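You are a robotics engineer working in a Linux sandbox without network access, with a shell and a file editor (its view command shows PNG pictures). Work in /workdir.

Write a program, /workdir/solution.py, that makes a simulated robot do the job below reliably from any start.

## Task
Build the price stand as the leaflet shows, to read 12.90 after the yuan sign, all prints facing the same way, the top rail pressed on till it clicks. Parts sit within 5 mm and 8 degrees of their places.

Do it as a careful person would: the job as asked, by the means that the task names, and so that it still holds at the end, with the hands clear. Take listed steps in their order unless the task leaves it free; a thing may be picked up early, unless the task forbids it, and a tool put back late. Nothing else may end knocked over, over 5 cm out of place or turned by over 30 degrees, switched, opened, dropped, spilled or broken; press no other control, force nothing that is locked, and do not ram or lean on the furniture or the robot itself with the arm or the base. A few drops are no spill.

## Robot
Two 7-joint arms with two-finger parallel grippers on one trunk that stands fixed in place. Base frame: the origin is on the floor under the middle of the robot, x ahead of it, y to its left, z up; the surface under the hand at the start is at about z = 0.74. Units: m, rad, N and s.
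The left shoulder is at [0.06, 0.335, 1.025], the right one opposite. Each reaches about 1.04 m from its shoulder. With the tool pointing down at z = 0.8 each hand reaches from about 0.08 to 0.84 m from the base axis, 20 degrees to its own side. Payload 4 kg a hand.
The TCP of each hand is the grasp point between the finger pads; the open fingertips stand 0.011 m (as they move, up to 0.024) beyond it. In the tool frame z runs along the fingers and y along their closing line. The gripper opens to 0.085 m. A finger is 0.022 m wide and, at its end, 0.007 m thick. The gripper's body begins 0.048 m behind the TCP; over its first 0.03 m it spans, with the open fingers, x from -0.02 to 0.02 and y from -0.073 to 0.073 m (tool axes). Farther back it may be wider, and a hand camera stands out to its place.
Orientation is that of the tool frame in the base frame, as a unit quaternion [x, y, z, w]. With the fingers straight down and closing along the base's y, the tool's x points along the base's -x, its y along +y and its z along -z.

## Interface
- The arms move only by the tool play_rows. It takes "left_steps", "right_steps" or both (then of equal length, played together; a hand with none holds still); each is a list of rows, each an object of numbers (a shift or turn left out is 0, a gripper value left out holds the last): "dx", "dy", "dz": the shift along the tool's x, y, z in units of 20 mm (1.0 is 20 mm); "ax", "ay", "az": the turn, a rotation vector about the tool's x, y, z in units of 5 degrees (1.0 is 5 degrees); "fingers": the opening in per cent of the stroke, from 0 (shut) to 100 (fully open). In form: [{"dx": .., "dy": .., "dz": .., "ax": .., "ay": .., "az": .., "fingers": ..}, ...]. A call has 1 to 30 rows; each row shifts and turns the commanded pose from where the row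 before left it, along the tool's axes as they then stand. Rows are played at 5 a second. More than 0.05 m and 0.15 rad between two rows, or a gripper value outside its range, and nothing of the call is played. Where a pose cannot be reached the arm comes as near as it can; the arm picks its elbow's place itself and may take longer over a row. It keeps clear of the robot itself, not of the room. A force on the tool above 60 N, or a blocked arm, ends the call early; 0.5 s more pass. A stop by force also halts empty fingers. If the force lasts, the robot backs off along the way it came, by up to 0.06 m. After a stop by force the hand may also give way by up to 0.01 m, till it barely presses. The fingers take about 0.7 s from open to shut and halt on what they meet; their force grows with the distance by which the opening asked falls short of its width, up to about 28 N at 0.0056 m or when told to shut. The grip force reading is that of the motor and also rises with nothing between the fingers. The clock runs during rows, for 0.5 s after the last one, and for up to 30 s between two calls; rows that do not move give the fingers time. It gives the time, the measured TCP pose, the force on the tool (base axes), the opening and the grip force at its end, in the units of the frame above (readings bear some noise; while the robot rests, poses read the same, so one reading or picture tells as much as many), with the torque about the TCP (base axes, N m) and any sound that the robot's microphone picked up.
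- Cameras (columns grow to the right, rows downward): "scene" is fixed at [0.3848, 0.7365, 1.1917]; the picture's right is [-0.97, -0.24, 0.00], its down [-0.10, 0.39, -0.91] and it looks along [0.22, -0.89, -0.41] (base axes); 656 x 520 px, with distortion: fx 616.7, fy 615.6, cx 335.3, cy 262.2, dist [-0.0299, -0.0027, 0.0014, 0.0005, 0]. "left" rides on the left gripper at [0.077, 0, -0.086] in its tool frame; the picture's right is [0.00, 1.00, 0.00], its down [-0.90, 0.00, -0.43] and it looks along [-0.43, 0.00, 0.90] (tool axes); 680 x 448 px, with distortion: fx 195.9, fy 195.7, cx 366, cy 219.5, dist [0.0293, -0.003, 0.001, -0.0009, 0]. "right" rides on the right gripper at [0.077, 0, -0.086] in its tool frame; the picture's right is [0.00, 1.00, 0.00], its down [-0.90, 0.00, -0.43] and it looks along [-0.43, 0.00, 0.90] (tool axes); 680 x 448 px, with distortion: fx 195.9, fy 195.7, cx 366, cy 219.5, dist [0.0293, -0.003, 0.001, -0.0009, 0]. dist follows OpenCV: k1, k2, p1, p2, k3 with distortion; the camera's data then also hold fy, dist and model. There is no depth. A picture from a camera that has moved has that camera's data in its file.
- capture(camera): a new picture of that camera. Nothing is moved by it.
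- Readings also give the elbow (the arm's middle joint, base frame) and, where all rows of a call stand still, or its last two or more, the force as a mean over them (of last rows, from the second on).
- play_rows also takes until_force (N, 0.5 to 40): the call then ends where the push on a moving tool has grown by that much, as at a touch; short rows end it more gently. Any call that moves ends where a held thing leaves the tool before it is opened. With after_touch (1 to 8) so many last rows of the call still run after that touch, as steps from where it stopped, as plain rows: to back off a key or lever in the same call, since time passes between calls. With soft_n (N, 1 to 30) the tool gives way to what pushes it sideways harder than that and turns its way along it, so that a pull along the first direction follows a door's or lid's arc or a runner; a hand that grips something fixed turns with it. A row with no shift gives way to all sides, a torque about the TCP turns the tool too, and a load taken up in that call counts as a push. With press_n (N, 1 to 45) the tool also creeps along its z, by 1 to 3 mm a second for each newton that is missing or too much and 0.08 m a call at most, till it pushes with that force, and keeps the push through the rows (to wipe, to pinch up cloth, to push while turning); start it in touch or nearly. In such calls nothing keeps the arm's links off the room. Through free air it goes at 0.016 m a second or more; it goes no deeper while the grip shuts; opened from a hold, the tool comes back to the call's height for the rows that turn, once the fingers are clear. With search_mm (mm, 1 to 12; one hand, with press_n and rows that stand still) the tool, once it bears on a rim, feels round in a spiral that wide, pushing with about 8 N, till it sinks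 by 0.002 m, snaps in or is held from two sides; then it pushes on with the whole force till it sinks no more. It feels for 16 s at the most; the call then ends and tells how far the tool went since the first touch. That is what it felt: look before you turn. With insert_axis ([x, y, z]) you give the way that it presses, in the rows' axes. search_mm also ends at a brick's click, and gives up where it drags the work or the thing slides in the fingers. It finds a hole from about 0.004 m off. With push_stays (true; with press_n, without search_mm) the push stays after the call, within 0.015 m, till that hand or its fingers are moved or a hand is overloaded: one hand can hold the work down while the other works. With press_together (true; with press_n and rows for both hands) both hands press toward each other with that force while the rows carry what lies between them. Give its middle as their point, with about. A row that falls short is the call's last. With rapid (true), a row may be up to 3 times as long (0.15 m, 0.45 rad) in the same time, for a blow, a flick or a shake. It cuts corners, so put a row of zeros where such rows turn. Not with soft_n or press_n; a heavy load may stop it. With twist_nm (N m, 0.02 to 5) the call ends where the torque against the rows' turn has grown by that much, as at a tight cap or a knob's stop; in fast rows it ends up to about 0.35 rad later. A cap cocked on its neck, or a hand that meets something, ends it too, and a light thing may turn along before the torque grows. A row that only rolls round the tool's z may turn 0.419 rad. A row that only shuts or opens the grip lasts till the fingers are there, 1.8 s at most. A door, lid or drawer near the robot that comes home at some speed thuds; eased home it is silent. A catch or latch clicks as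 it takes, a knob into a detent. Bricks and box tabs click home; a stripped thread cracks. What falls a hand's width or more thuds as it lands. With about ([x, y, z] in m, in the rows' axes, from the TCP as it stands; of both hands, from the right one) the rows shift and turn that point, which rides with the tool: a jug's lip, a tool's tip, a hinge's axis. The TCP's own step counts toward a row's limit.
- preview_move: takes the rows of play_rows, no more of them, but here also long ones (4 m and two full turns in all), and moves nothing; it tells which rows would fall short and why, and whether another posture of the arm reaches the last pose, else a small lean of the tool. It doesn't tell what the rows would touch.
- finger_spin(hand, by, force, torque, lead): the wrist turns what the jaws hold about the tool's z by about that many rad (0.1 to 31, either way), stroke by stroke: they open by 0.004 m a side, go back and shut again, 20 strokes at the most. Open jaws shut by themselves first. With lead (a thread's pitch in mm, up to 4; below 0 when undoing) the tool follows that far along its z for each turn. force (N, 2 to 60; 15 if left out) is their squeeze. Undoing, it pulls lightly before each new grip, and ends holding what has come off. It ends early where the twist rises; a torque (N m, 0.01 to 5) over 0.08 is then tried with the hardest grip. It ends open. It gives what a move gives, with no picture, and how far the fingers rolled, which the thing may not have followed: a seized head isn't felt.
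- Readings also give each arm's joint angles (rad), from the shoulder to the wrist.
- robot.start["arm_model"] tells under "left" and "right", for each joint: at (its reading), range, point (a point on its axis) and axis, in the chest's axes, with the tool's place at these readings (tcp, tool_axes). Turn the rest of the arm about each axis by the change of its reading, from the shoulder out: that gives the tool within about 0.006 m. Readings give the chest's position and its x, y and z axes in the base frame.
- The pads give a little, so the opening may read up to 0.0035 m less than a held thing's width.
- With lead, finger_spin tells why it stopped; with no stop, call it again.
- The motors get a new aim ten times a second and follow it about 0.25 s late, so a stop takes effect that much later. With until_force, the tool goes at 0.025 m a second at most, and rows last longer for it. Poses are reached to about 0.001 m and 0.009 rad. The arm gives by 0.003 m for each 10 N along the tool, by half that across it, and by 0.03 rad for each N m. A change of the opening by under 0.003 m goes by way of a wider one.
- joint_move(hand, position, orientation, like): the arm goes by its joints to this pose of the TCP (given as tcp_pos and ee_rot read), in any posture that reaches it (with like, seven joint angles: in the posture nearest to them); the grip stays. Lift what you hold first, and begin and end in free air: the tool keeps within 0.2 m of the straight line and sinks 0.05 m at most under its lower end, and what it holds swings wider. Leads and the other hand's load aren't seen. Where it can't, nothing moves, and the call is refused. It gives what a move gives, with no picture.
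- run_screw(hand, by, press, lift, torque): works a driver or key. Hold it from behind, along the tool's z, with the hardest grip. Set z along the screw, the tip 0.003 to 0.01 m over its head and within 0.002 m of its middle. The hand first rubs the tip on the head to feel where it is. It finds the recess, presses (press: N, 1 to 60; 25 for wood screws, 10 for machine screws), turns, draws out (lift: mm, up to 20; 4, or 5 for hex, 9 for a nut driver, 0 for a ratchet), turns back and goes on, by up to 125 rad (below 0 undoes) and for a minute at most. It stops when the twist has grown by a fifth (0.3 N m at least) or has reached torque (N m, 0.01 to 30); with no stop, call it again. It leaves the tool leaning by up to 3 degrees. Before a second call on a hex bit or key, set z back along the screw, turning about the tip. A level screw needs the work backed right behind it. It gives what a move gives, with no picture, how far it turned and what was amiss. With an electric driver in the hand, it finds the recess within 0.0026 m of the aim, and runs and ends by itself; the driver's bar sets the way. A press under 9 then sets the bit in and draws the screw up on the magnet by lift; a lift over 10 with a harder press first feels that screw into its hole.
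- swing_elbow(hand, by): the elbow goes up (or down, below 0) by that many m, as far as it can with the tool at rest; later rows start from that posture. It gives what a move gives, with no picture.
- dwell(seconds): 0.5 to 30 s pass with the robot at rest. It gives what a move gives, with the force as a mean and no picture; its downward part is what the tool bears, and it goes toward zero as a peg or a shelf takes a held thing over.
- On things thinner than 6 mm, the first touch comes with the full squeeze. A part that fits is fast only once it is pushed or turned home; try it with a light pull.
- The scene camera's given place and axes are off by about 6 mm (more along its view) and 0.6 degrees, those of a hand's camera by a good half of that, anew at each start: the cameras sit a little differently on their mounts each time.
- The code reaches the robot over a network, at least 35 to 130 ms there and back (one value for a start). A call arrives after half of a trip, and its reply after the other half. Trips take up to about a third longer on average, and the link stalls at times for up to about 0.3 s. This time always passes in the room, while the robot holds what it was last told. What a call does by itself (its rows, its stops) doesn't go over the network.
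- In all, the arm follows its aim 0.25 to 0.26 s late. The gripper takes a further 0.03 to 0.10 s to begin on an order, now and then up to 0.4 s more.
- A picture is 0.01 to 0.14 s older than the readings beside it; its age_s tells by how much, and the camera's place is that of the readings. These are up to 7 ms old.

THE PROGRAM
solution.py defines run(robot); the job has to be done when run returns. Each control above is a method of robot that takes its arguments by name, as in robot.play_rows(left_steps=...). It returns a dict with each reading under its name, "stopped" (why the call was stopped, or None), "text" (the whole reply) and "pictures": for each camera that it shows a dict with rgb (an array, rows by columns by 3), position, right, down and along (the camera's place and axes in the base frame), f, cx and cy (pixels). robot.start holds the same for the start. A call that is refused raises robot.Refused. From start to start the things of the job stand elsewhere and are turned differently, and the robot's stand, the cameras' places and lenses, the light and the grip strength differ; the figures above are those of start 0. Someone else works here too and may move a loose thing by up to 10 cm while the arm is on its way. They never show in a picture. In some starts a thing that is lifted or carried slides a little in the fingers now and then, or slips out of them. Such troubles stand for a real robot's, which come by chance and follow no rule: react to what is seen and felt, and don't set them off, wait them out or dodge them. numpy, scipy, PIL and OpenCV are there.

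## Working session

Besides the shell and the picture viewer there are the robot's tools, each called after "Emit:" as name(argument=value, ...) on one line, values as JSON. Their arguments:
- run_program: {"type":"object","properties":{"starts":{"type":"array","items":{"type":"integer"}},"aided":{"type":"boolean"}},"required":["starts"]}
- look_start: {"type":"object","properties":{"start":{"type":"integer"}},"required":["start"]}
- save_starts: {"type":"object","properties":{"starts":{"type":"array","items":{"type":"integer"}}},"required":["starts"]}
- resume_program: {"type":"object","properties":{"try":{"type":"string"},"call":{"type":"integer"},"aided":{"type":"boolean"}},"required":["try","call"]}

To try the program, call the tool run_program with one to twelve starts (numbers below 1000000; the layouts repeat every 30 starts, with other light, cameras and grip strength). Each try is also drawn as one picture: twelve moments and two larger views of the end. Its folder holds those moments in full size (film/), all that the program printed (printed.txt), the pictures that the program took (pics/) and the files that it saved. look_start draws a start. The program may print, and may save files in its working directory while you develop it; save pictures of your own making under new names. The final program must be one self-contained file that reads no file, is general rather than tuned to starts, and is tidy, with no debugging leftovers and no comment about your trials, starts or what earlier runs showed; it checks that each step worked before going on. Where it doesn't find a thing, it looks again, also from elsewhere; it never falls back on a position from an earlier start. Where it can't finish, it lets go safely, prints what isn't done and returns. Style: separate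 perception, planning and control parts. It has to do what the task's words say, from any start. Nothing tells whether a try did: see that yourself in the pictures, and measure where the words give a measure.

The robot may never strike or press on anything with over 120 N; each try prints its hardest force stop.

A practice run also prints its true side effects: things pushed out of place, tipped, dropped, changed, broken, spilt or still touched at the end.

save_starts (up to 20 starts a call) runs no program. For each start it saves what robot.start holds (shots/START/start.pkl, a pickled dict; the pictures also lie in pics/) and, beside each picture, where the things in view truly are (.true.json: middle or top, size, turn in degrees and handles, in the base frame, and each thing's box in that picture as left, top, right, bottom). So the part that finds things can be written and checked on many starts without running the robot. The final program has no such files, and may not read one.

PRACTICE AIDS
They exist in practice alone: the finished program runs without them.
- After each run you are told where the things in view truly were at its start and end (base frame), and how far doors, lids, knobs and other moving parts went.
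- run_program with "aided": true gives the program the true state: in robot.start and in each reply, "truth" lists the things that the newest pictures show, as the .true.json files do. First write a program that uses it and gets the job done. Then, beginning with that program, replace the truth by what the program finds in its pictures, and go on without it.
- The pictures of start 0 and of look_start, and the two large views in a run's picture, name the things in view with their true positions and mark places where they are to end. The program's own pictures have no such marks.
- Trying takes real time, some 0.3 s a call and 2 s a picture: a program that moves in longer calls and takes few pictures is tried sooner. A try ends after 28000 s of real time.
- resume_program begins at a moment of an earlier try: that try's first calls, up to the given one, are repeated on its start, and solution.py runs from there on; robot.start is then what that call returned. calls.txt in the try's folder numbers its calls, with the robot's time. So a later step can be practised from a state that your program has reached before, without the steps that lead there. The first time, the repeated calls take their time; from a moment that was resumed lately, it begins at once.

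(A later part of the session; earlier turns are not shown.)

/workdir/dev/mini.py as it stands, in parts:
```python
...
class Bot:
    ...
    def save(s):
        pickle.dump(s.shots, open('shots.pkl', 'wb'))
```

View /workdir/v/f047.png

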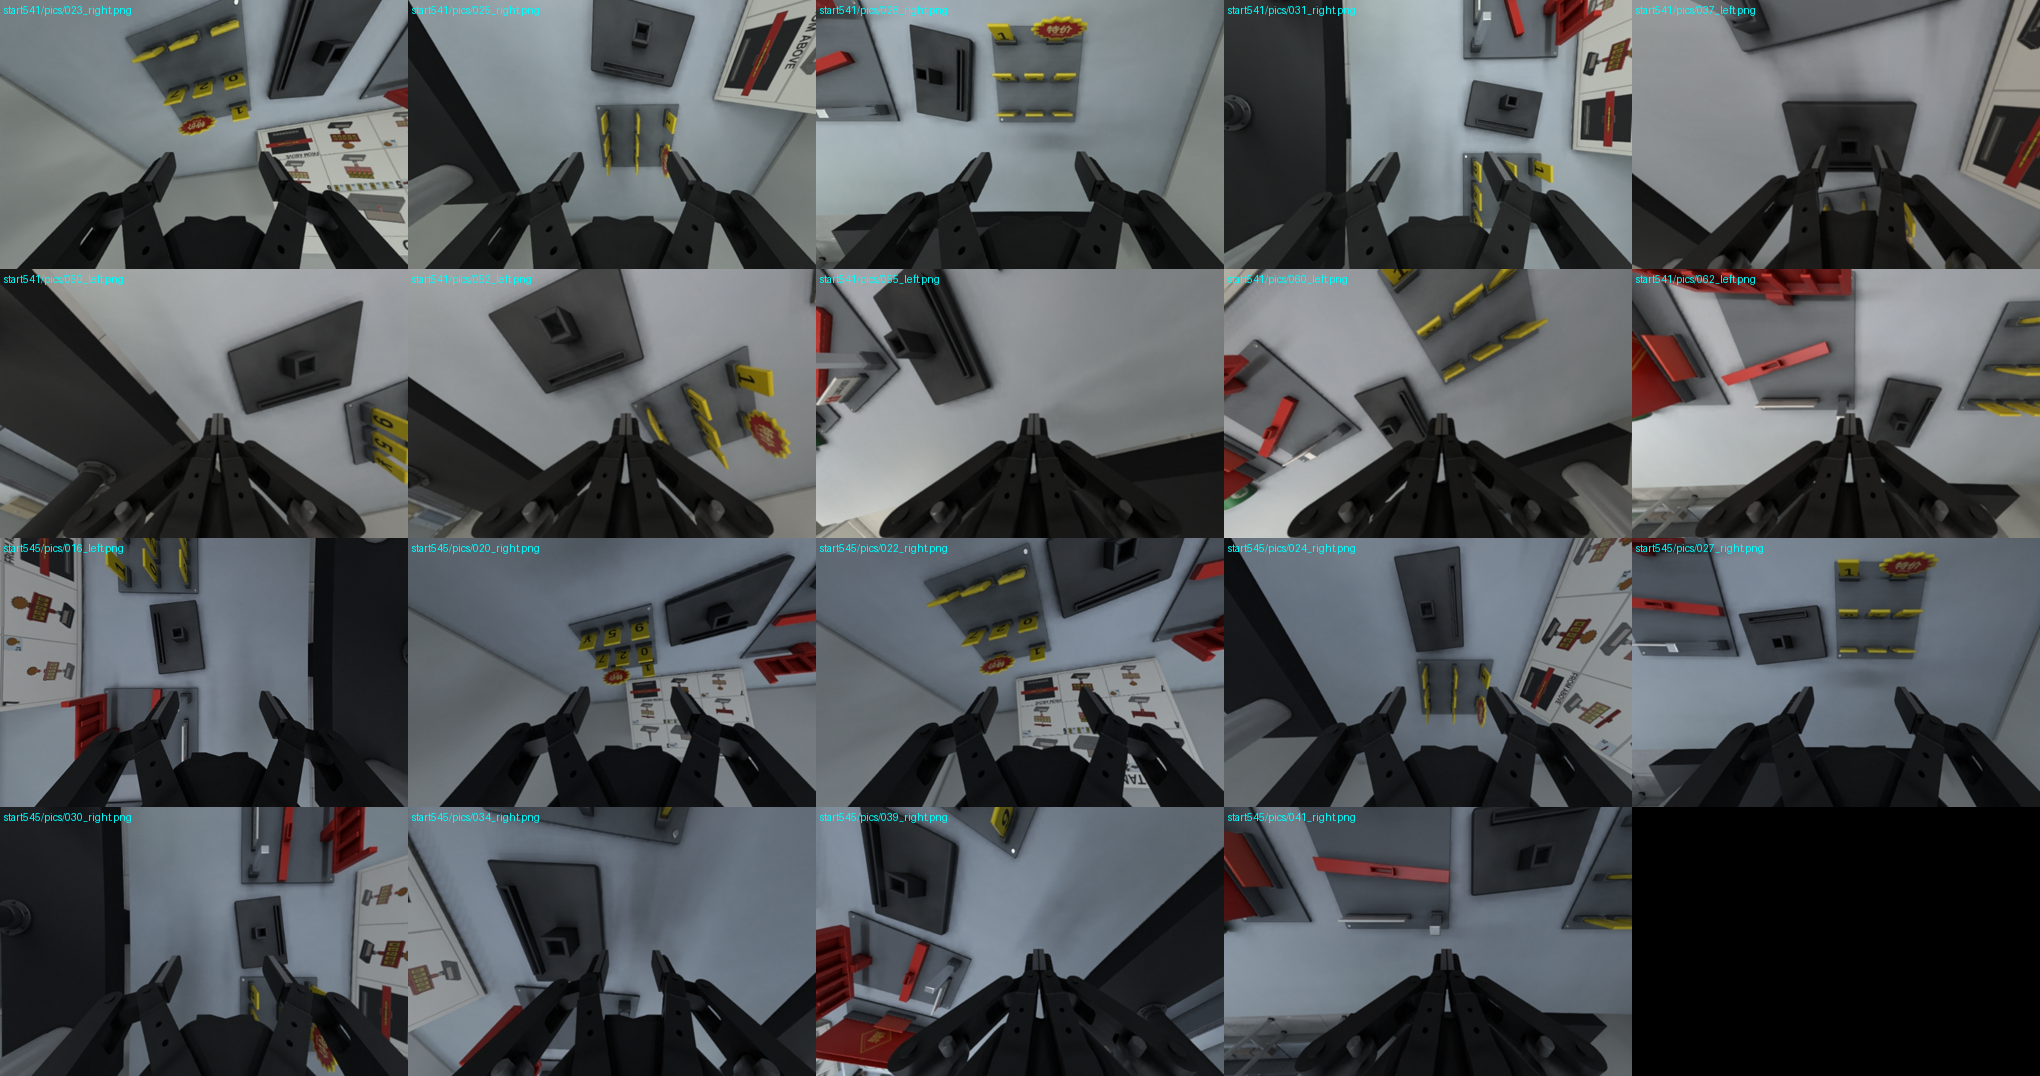

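View /workdir/runs/047_start550/film.png

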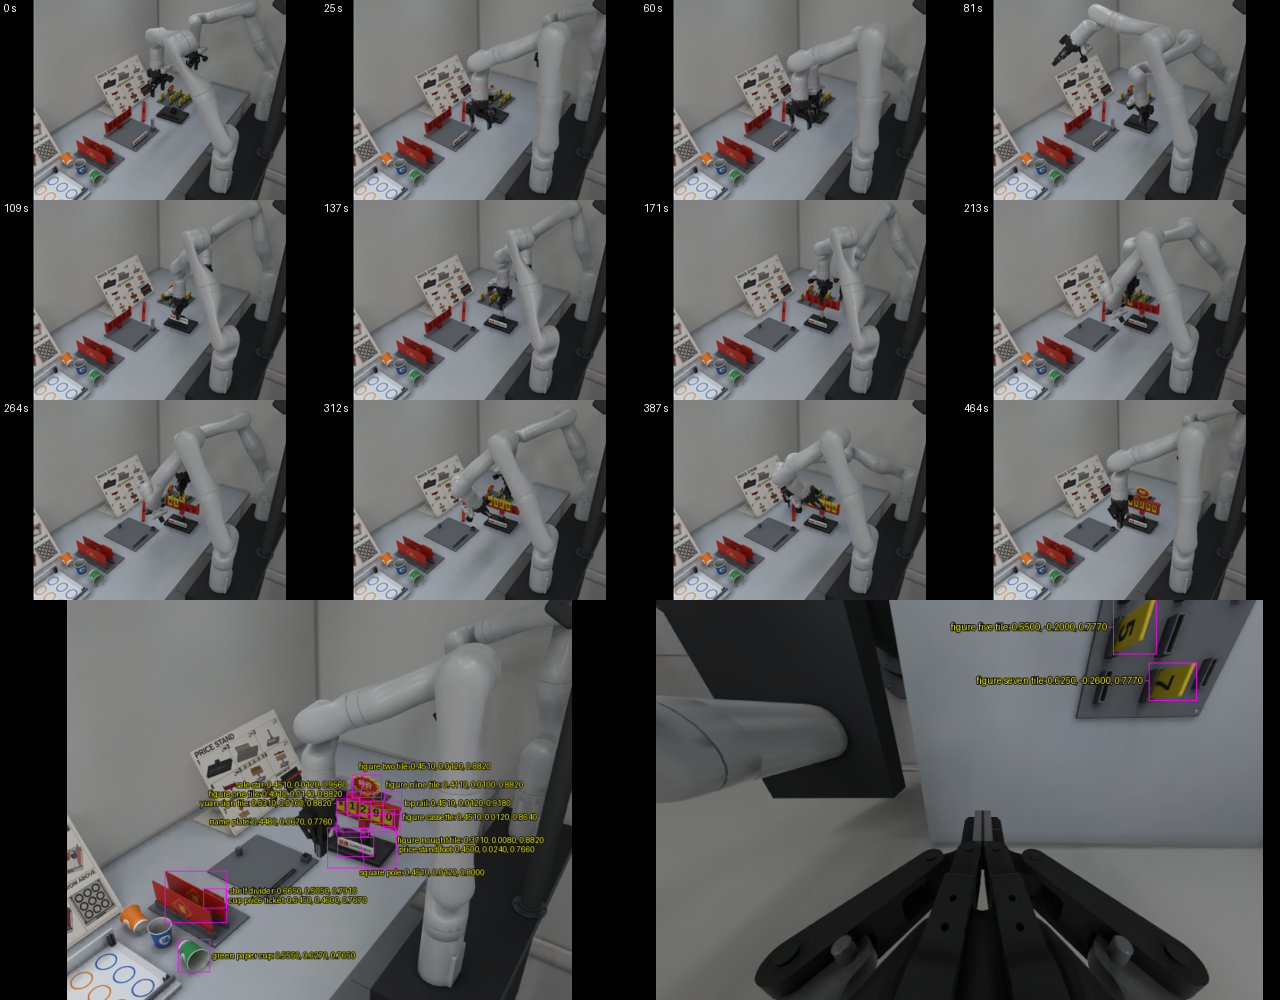

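View /workdir/runs/047_start548/film.png

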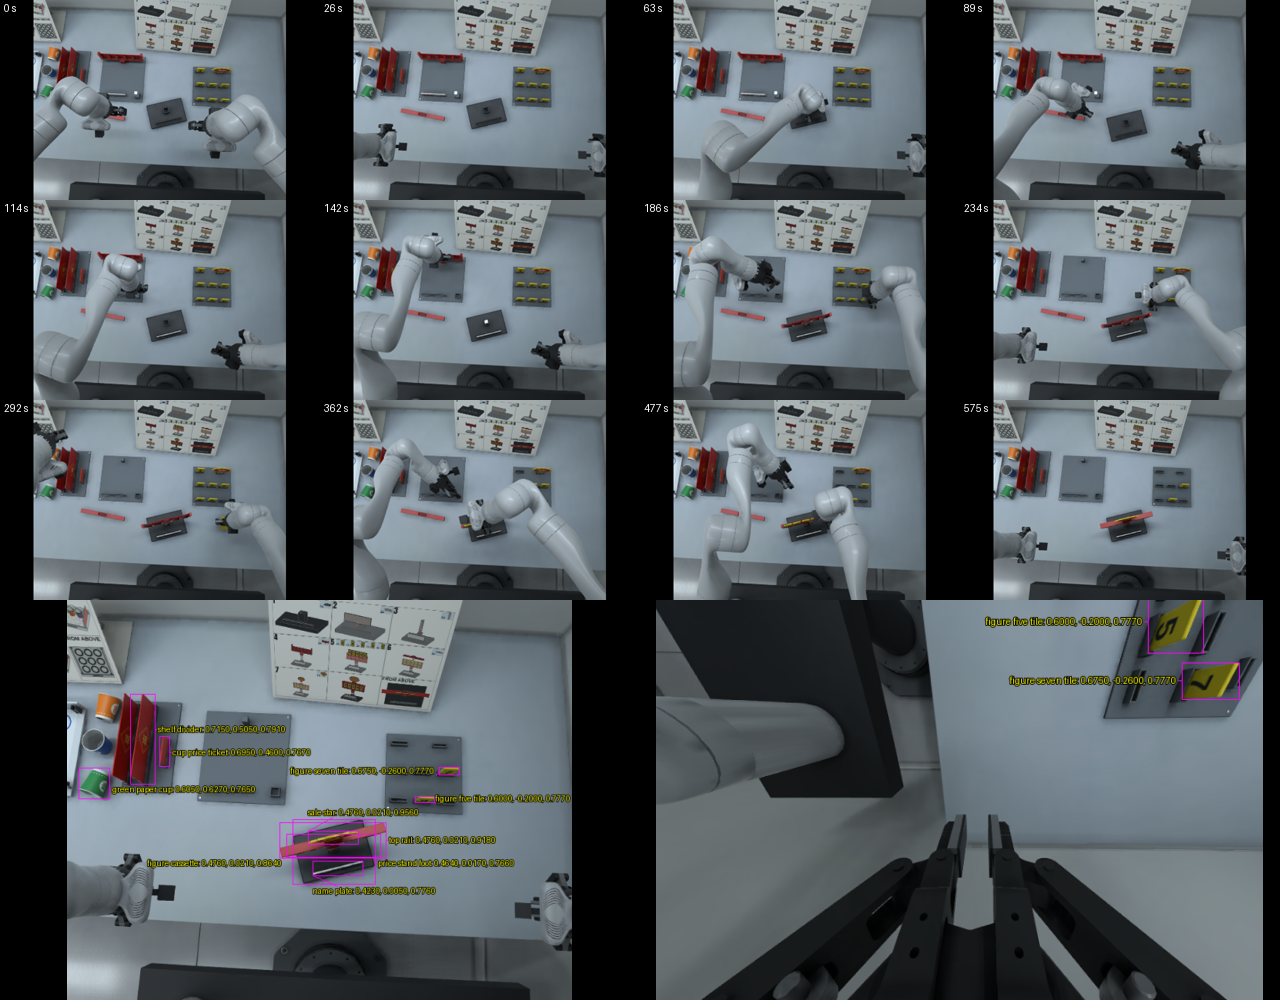

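```bash
cd /workdir && python3 -c "
from PIL import Image, ImageDraw
import glob, numpy as np, cv2
W=Image.new('RGB',(510*4,336*3))
for i,s in enumerate(range(539,551)):
    fs=sorted(glob.glob('runs/047_start%d/pics/*.png'%s))[-4:]
    def score(f):
        a=np.array(Image.open(f).convert('RGB')).astype(int)
        y=((a[...,0]>1.8*a[...,2]+15)&(a[...,1]>0.65*a[...,0])).astype(np.uint8)
        cl=cv2.morphologyEx(y,cv2.MORPH_CLOSE,np.ones((9,9),np.uint8))
        return ((cl>0)&(y==0)&(a.max(2)<60)).sum()
    f=max(fs,key=score)
    im=Image.open(f).rotate(180).resize((510,336)); ImageDraw.Draw(im).text((4,4),f[9:],fill='cyan')
    W.paste(im,(510*(i%4),336*(i//4)))
W.save('v/all047.png')"; for d in runs/047_start*; do cmp -s $d/solution.py solution.py || echo differs $d; done; python3 -m py_compile solution.py && echo ok; grep -nE "open\(|pickle|truth|imread|imwrite" solution.py | head
```

```text
ok
```

View /workdir/v/all047.png

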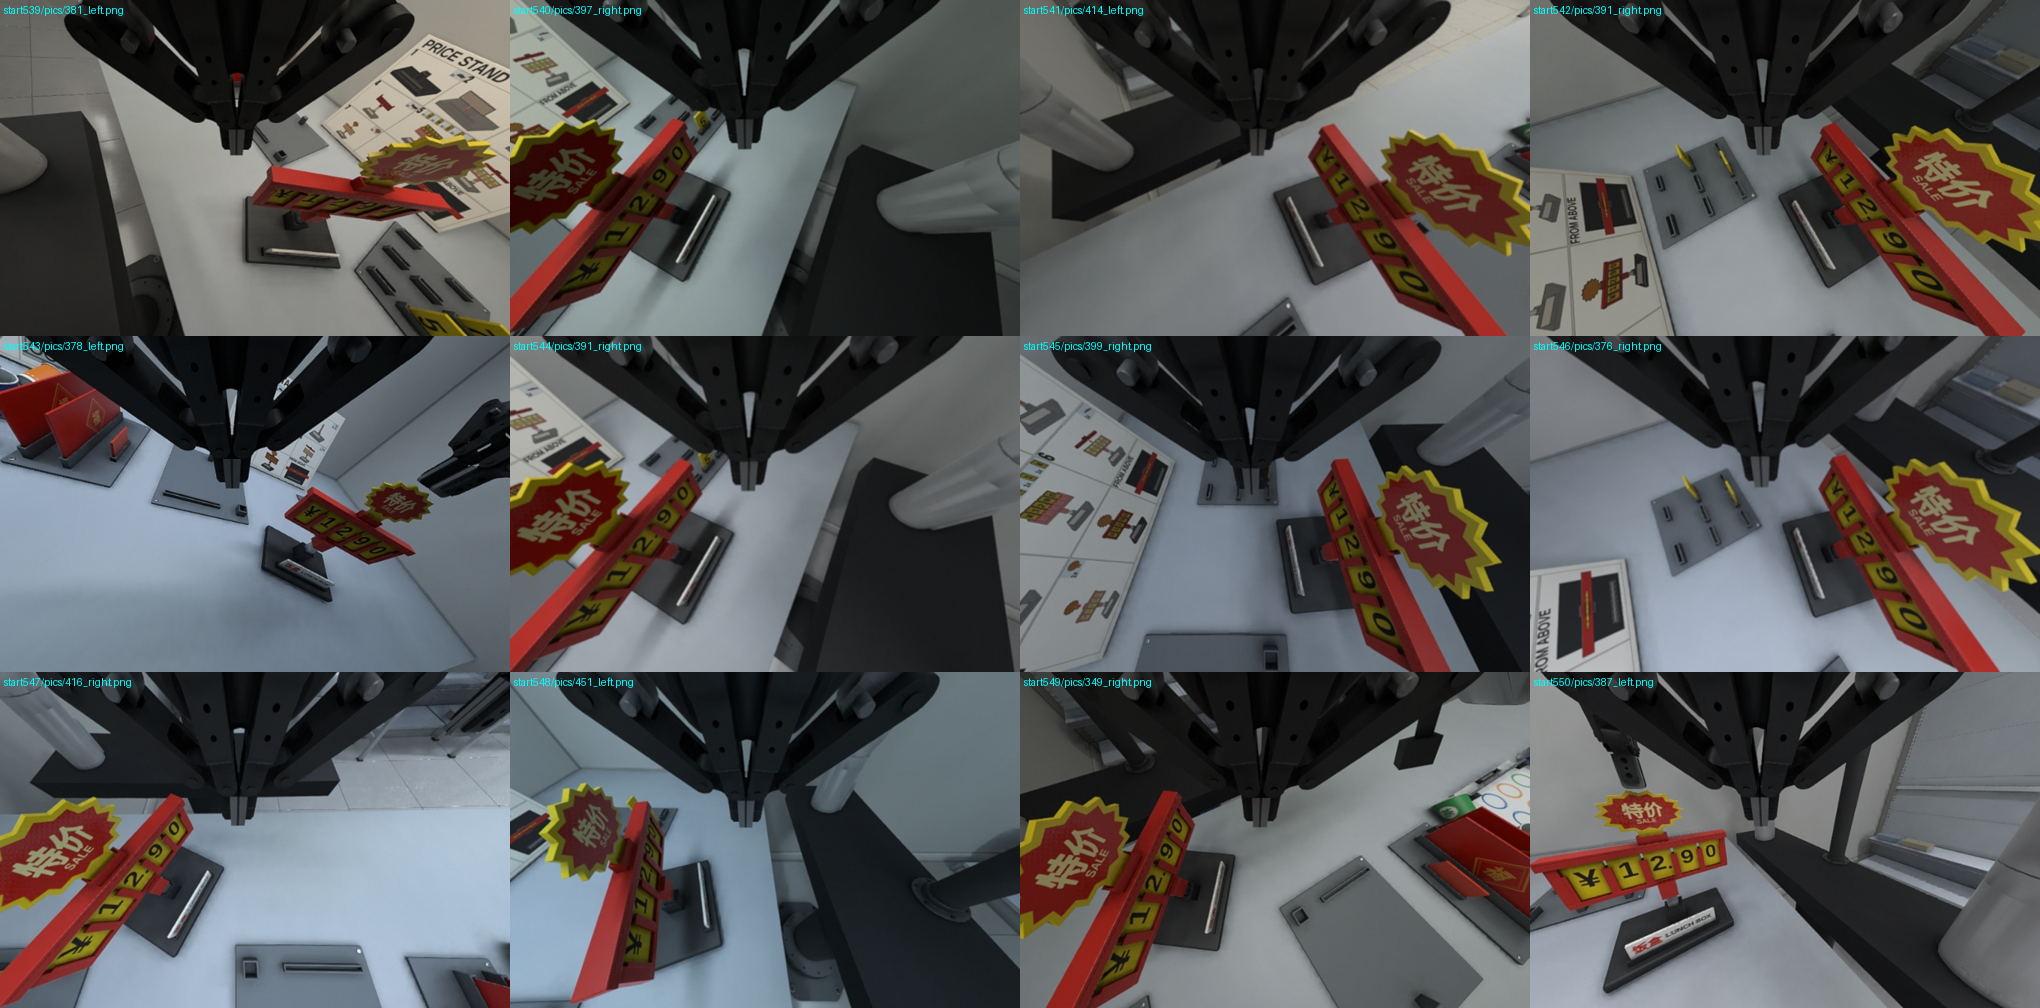

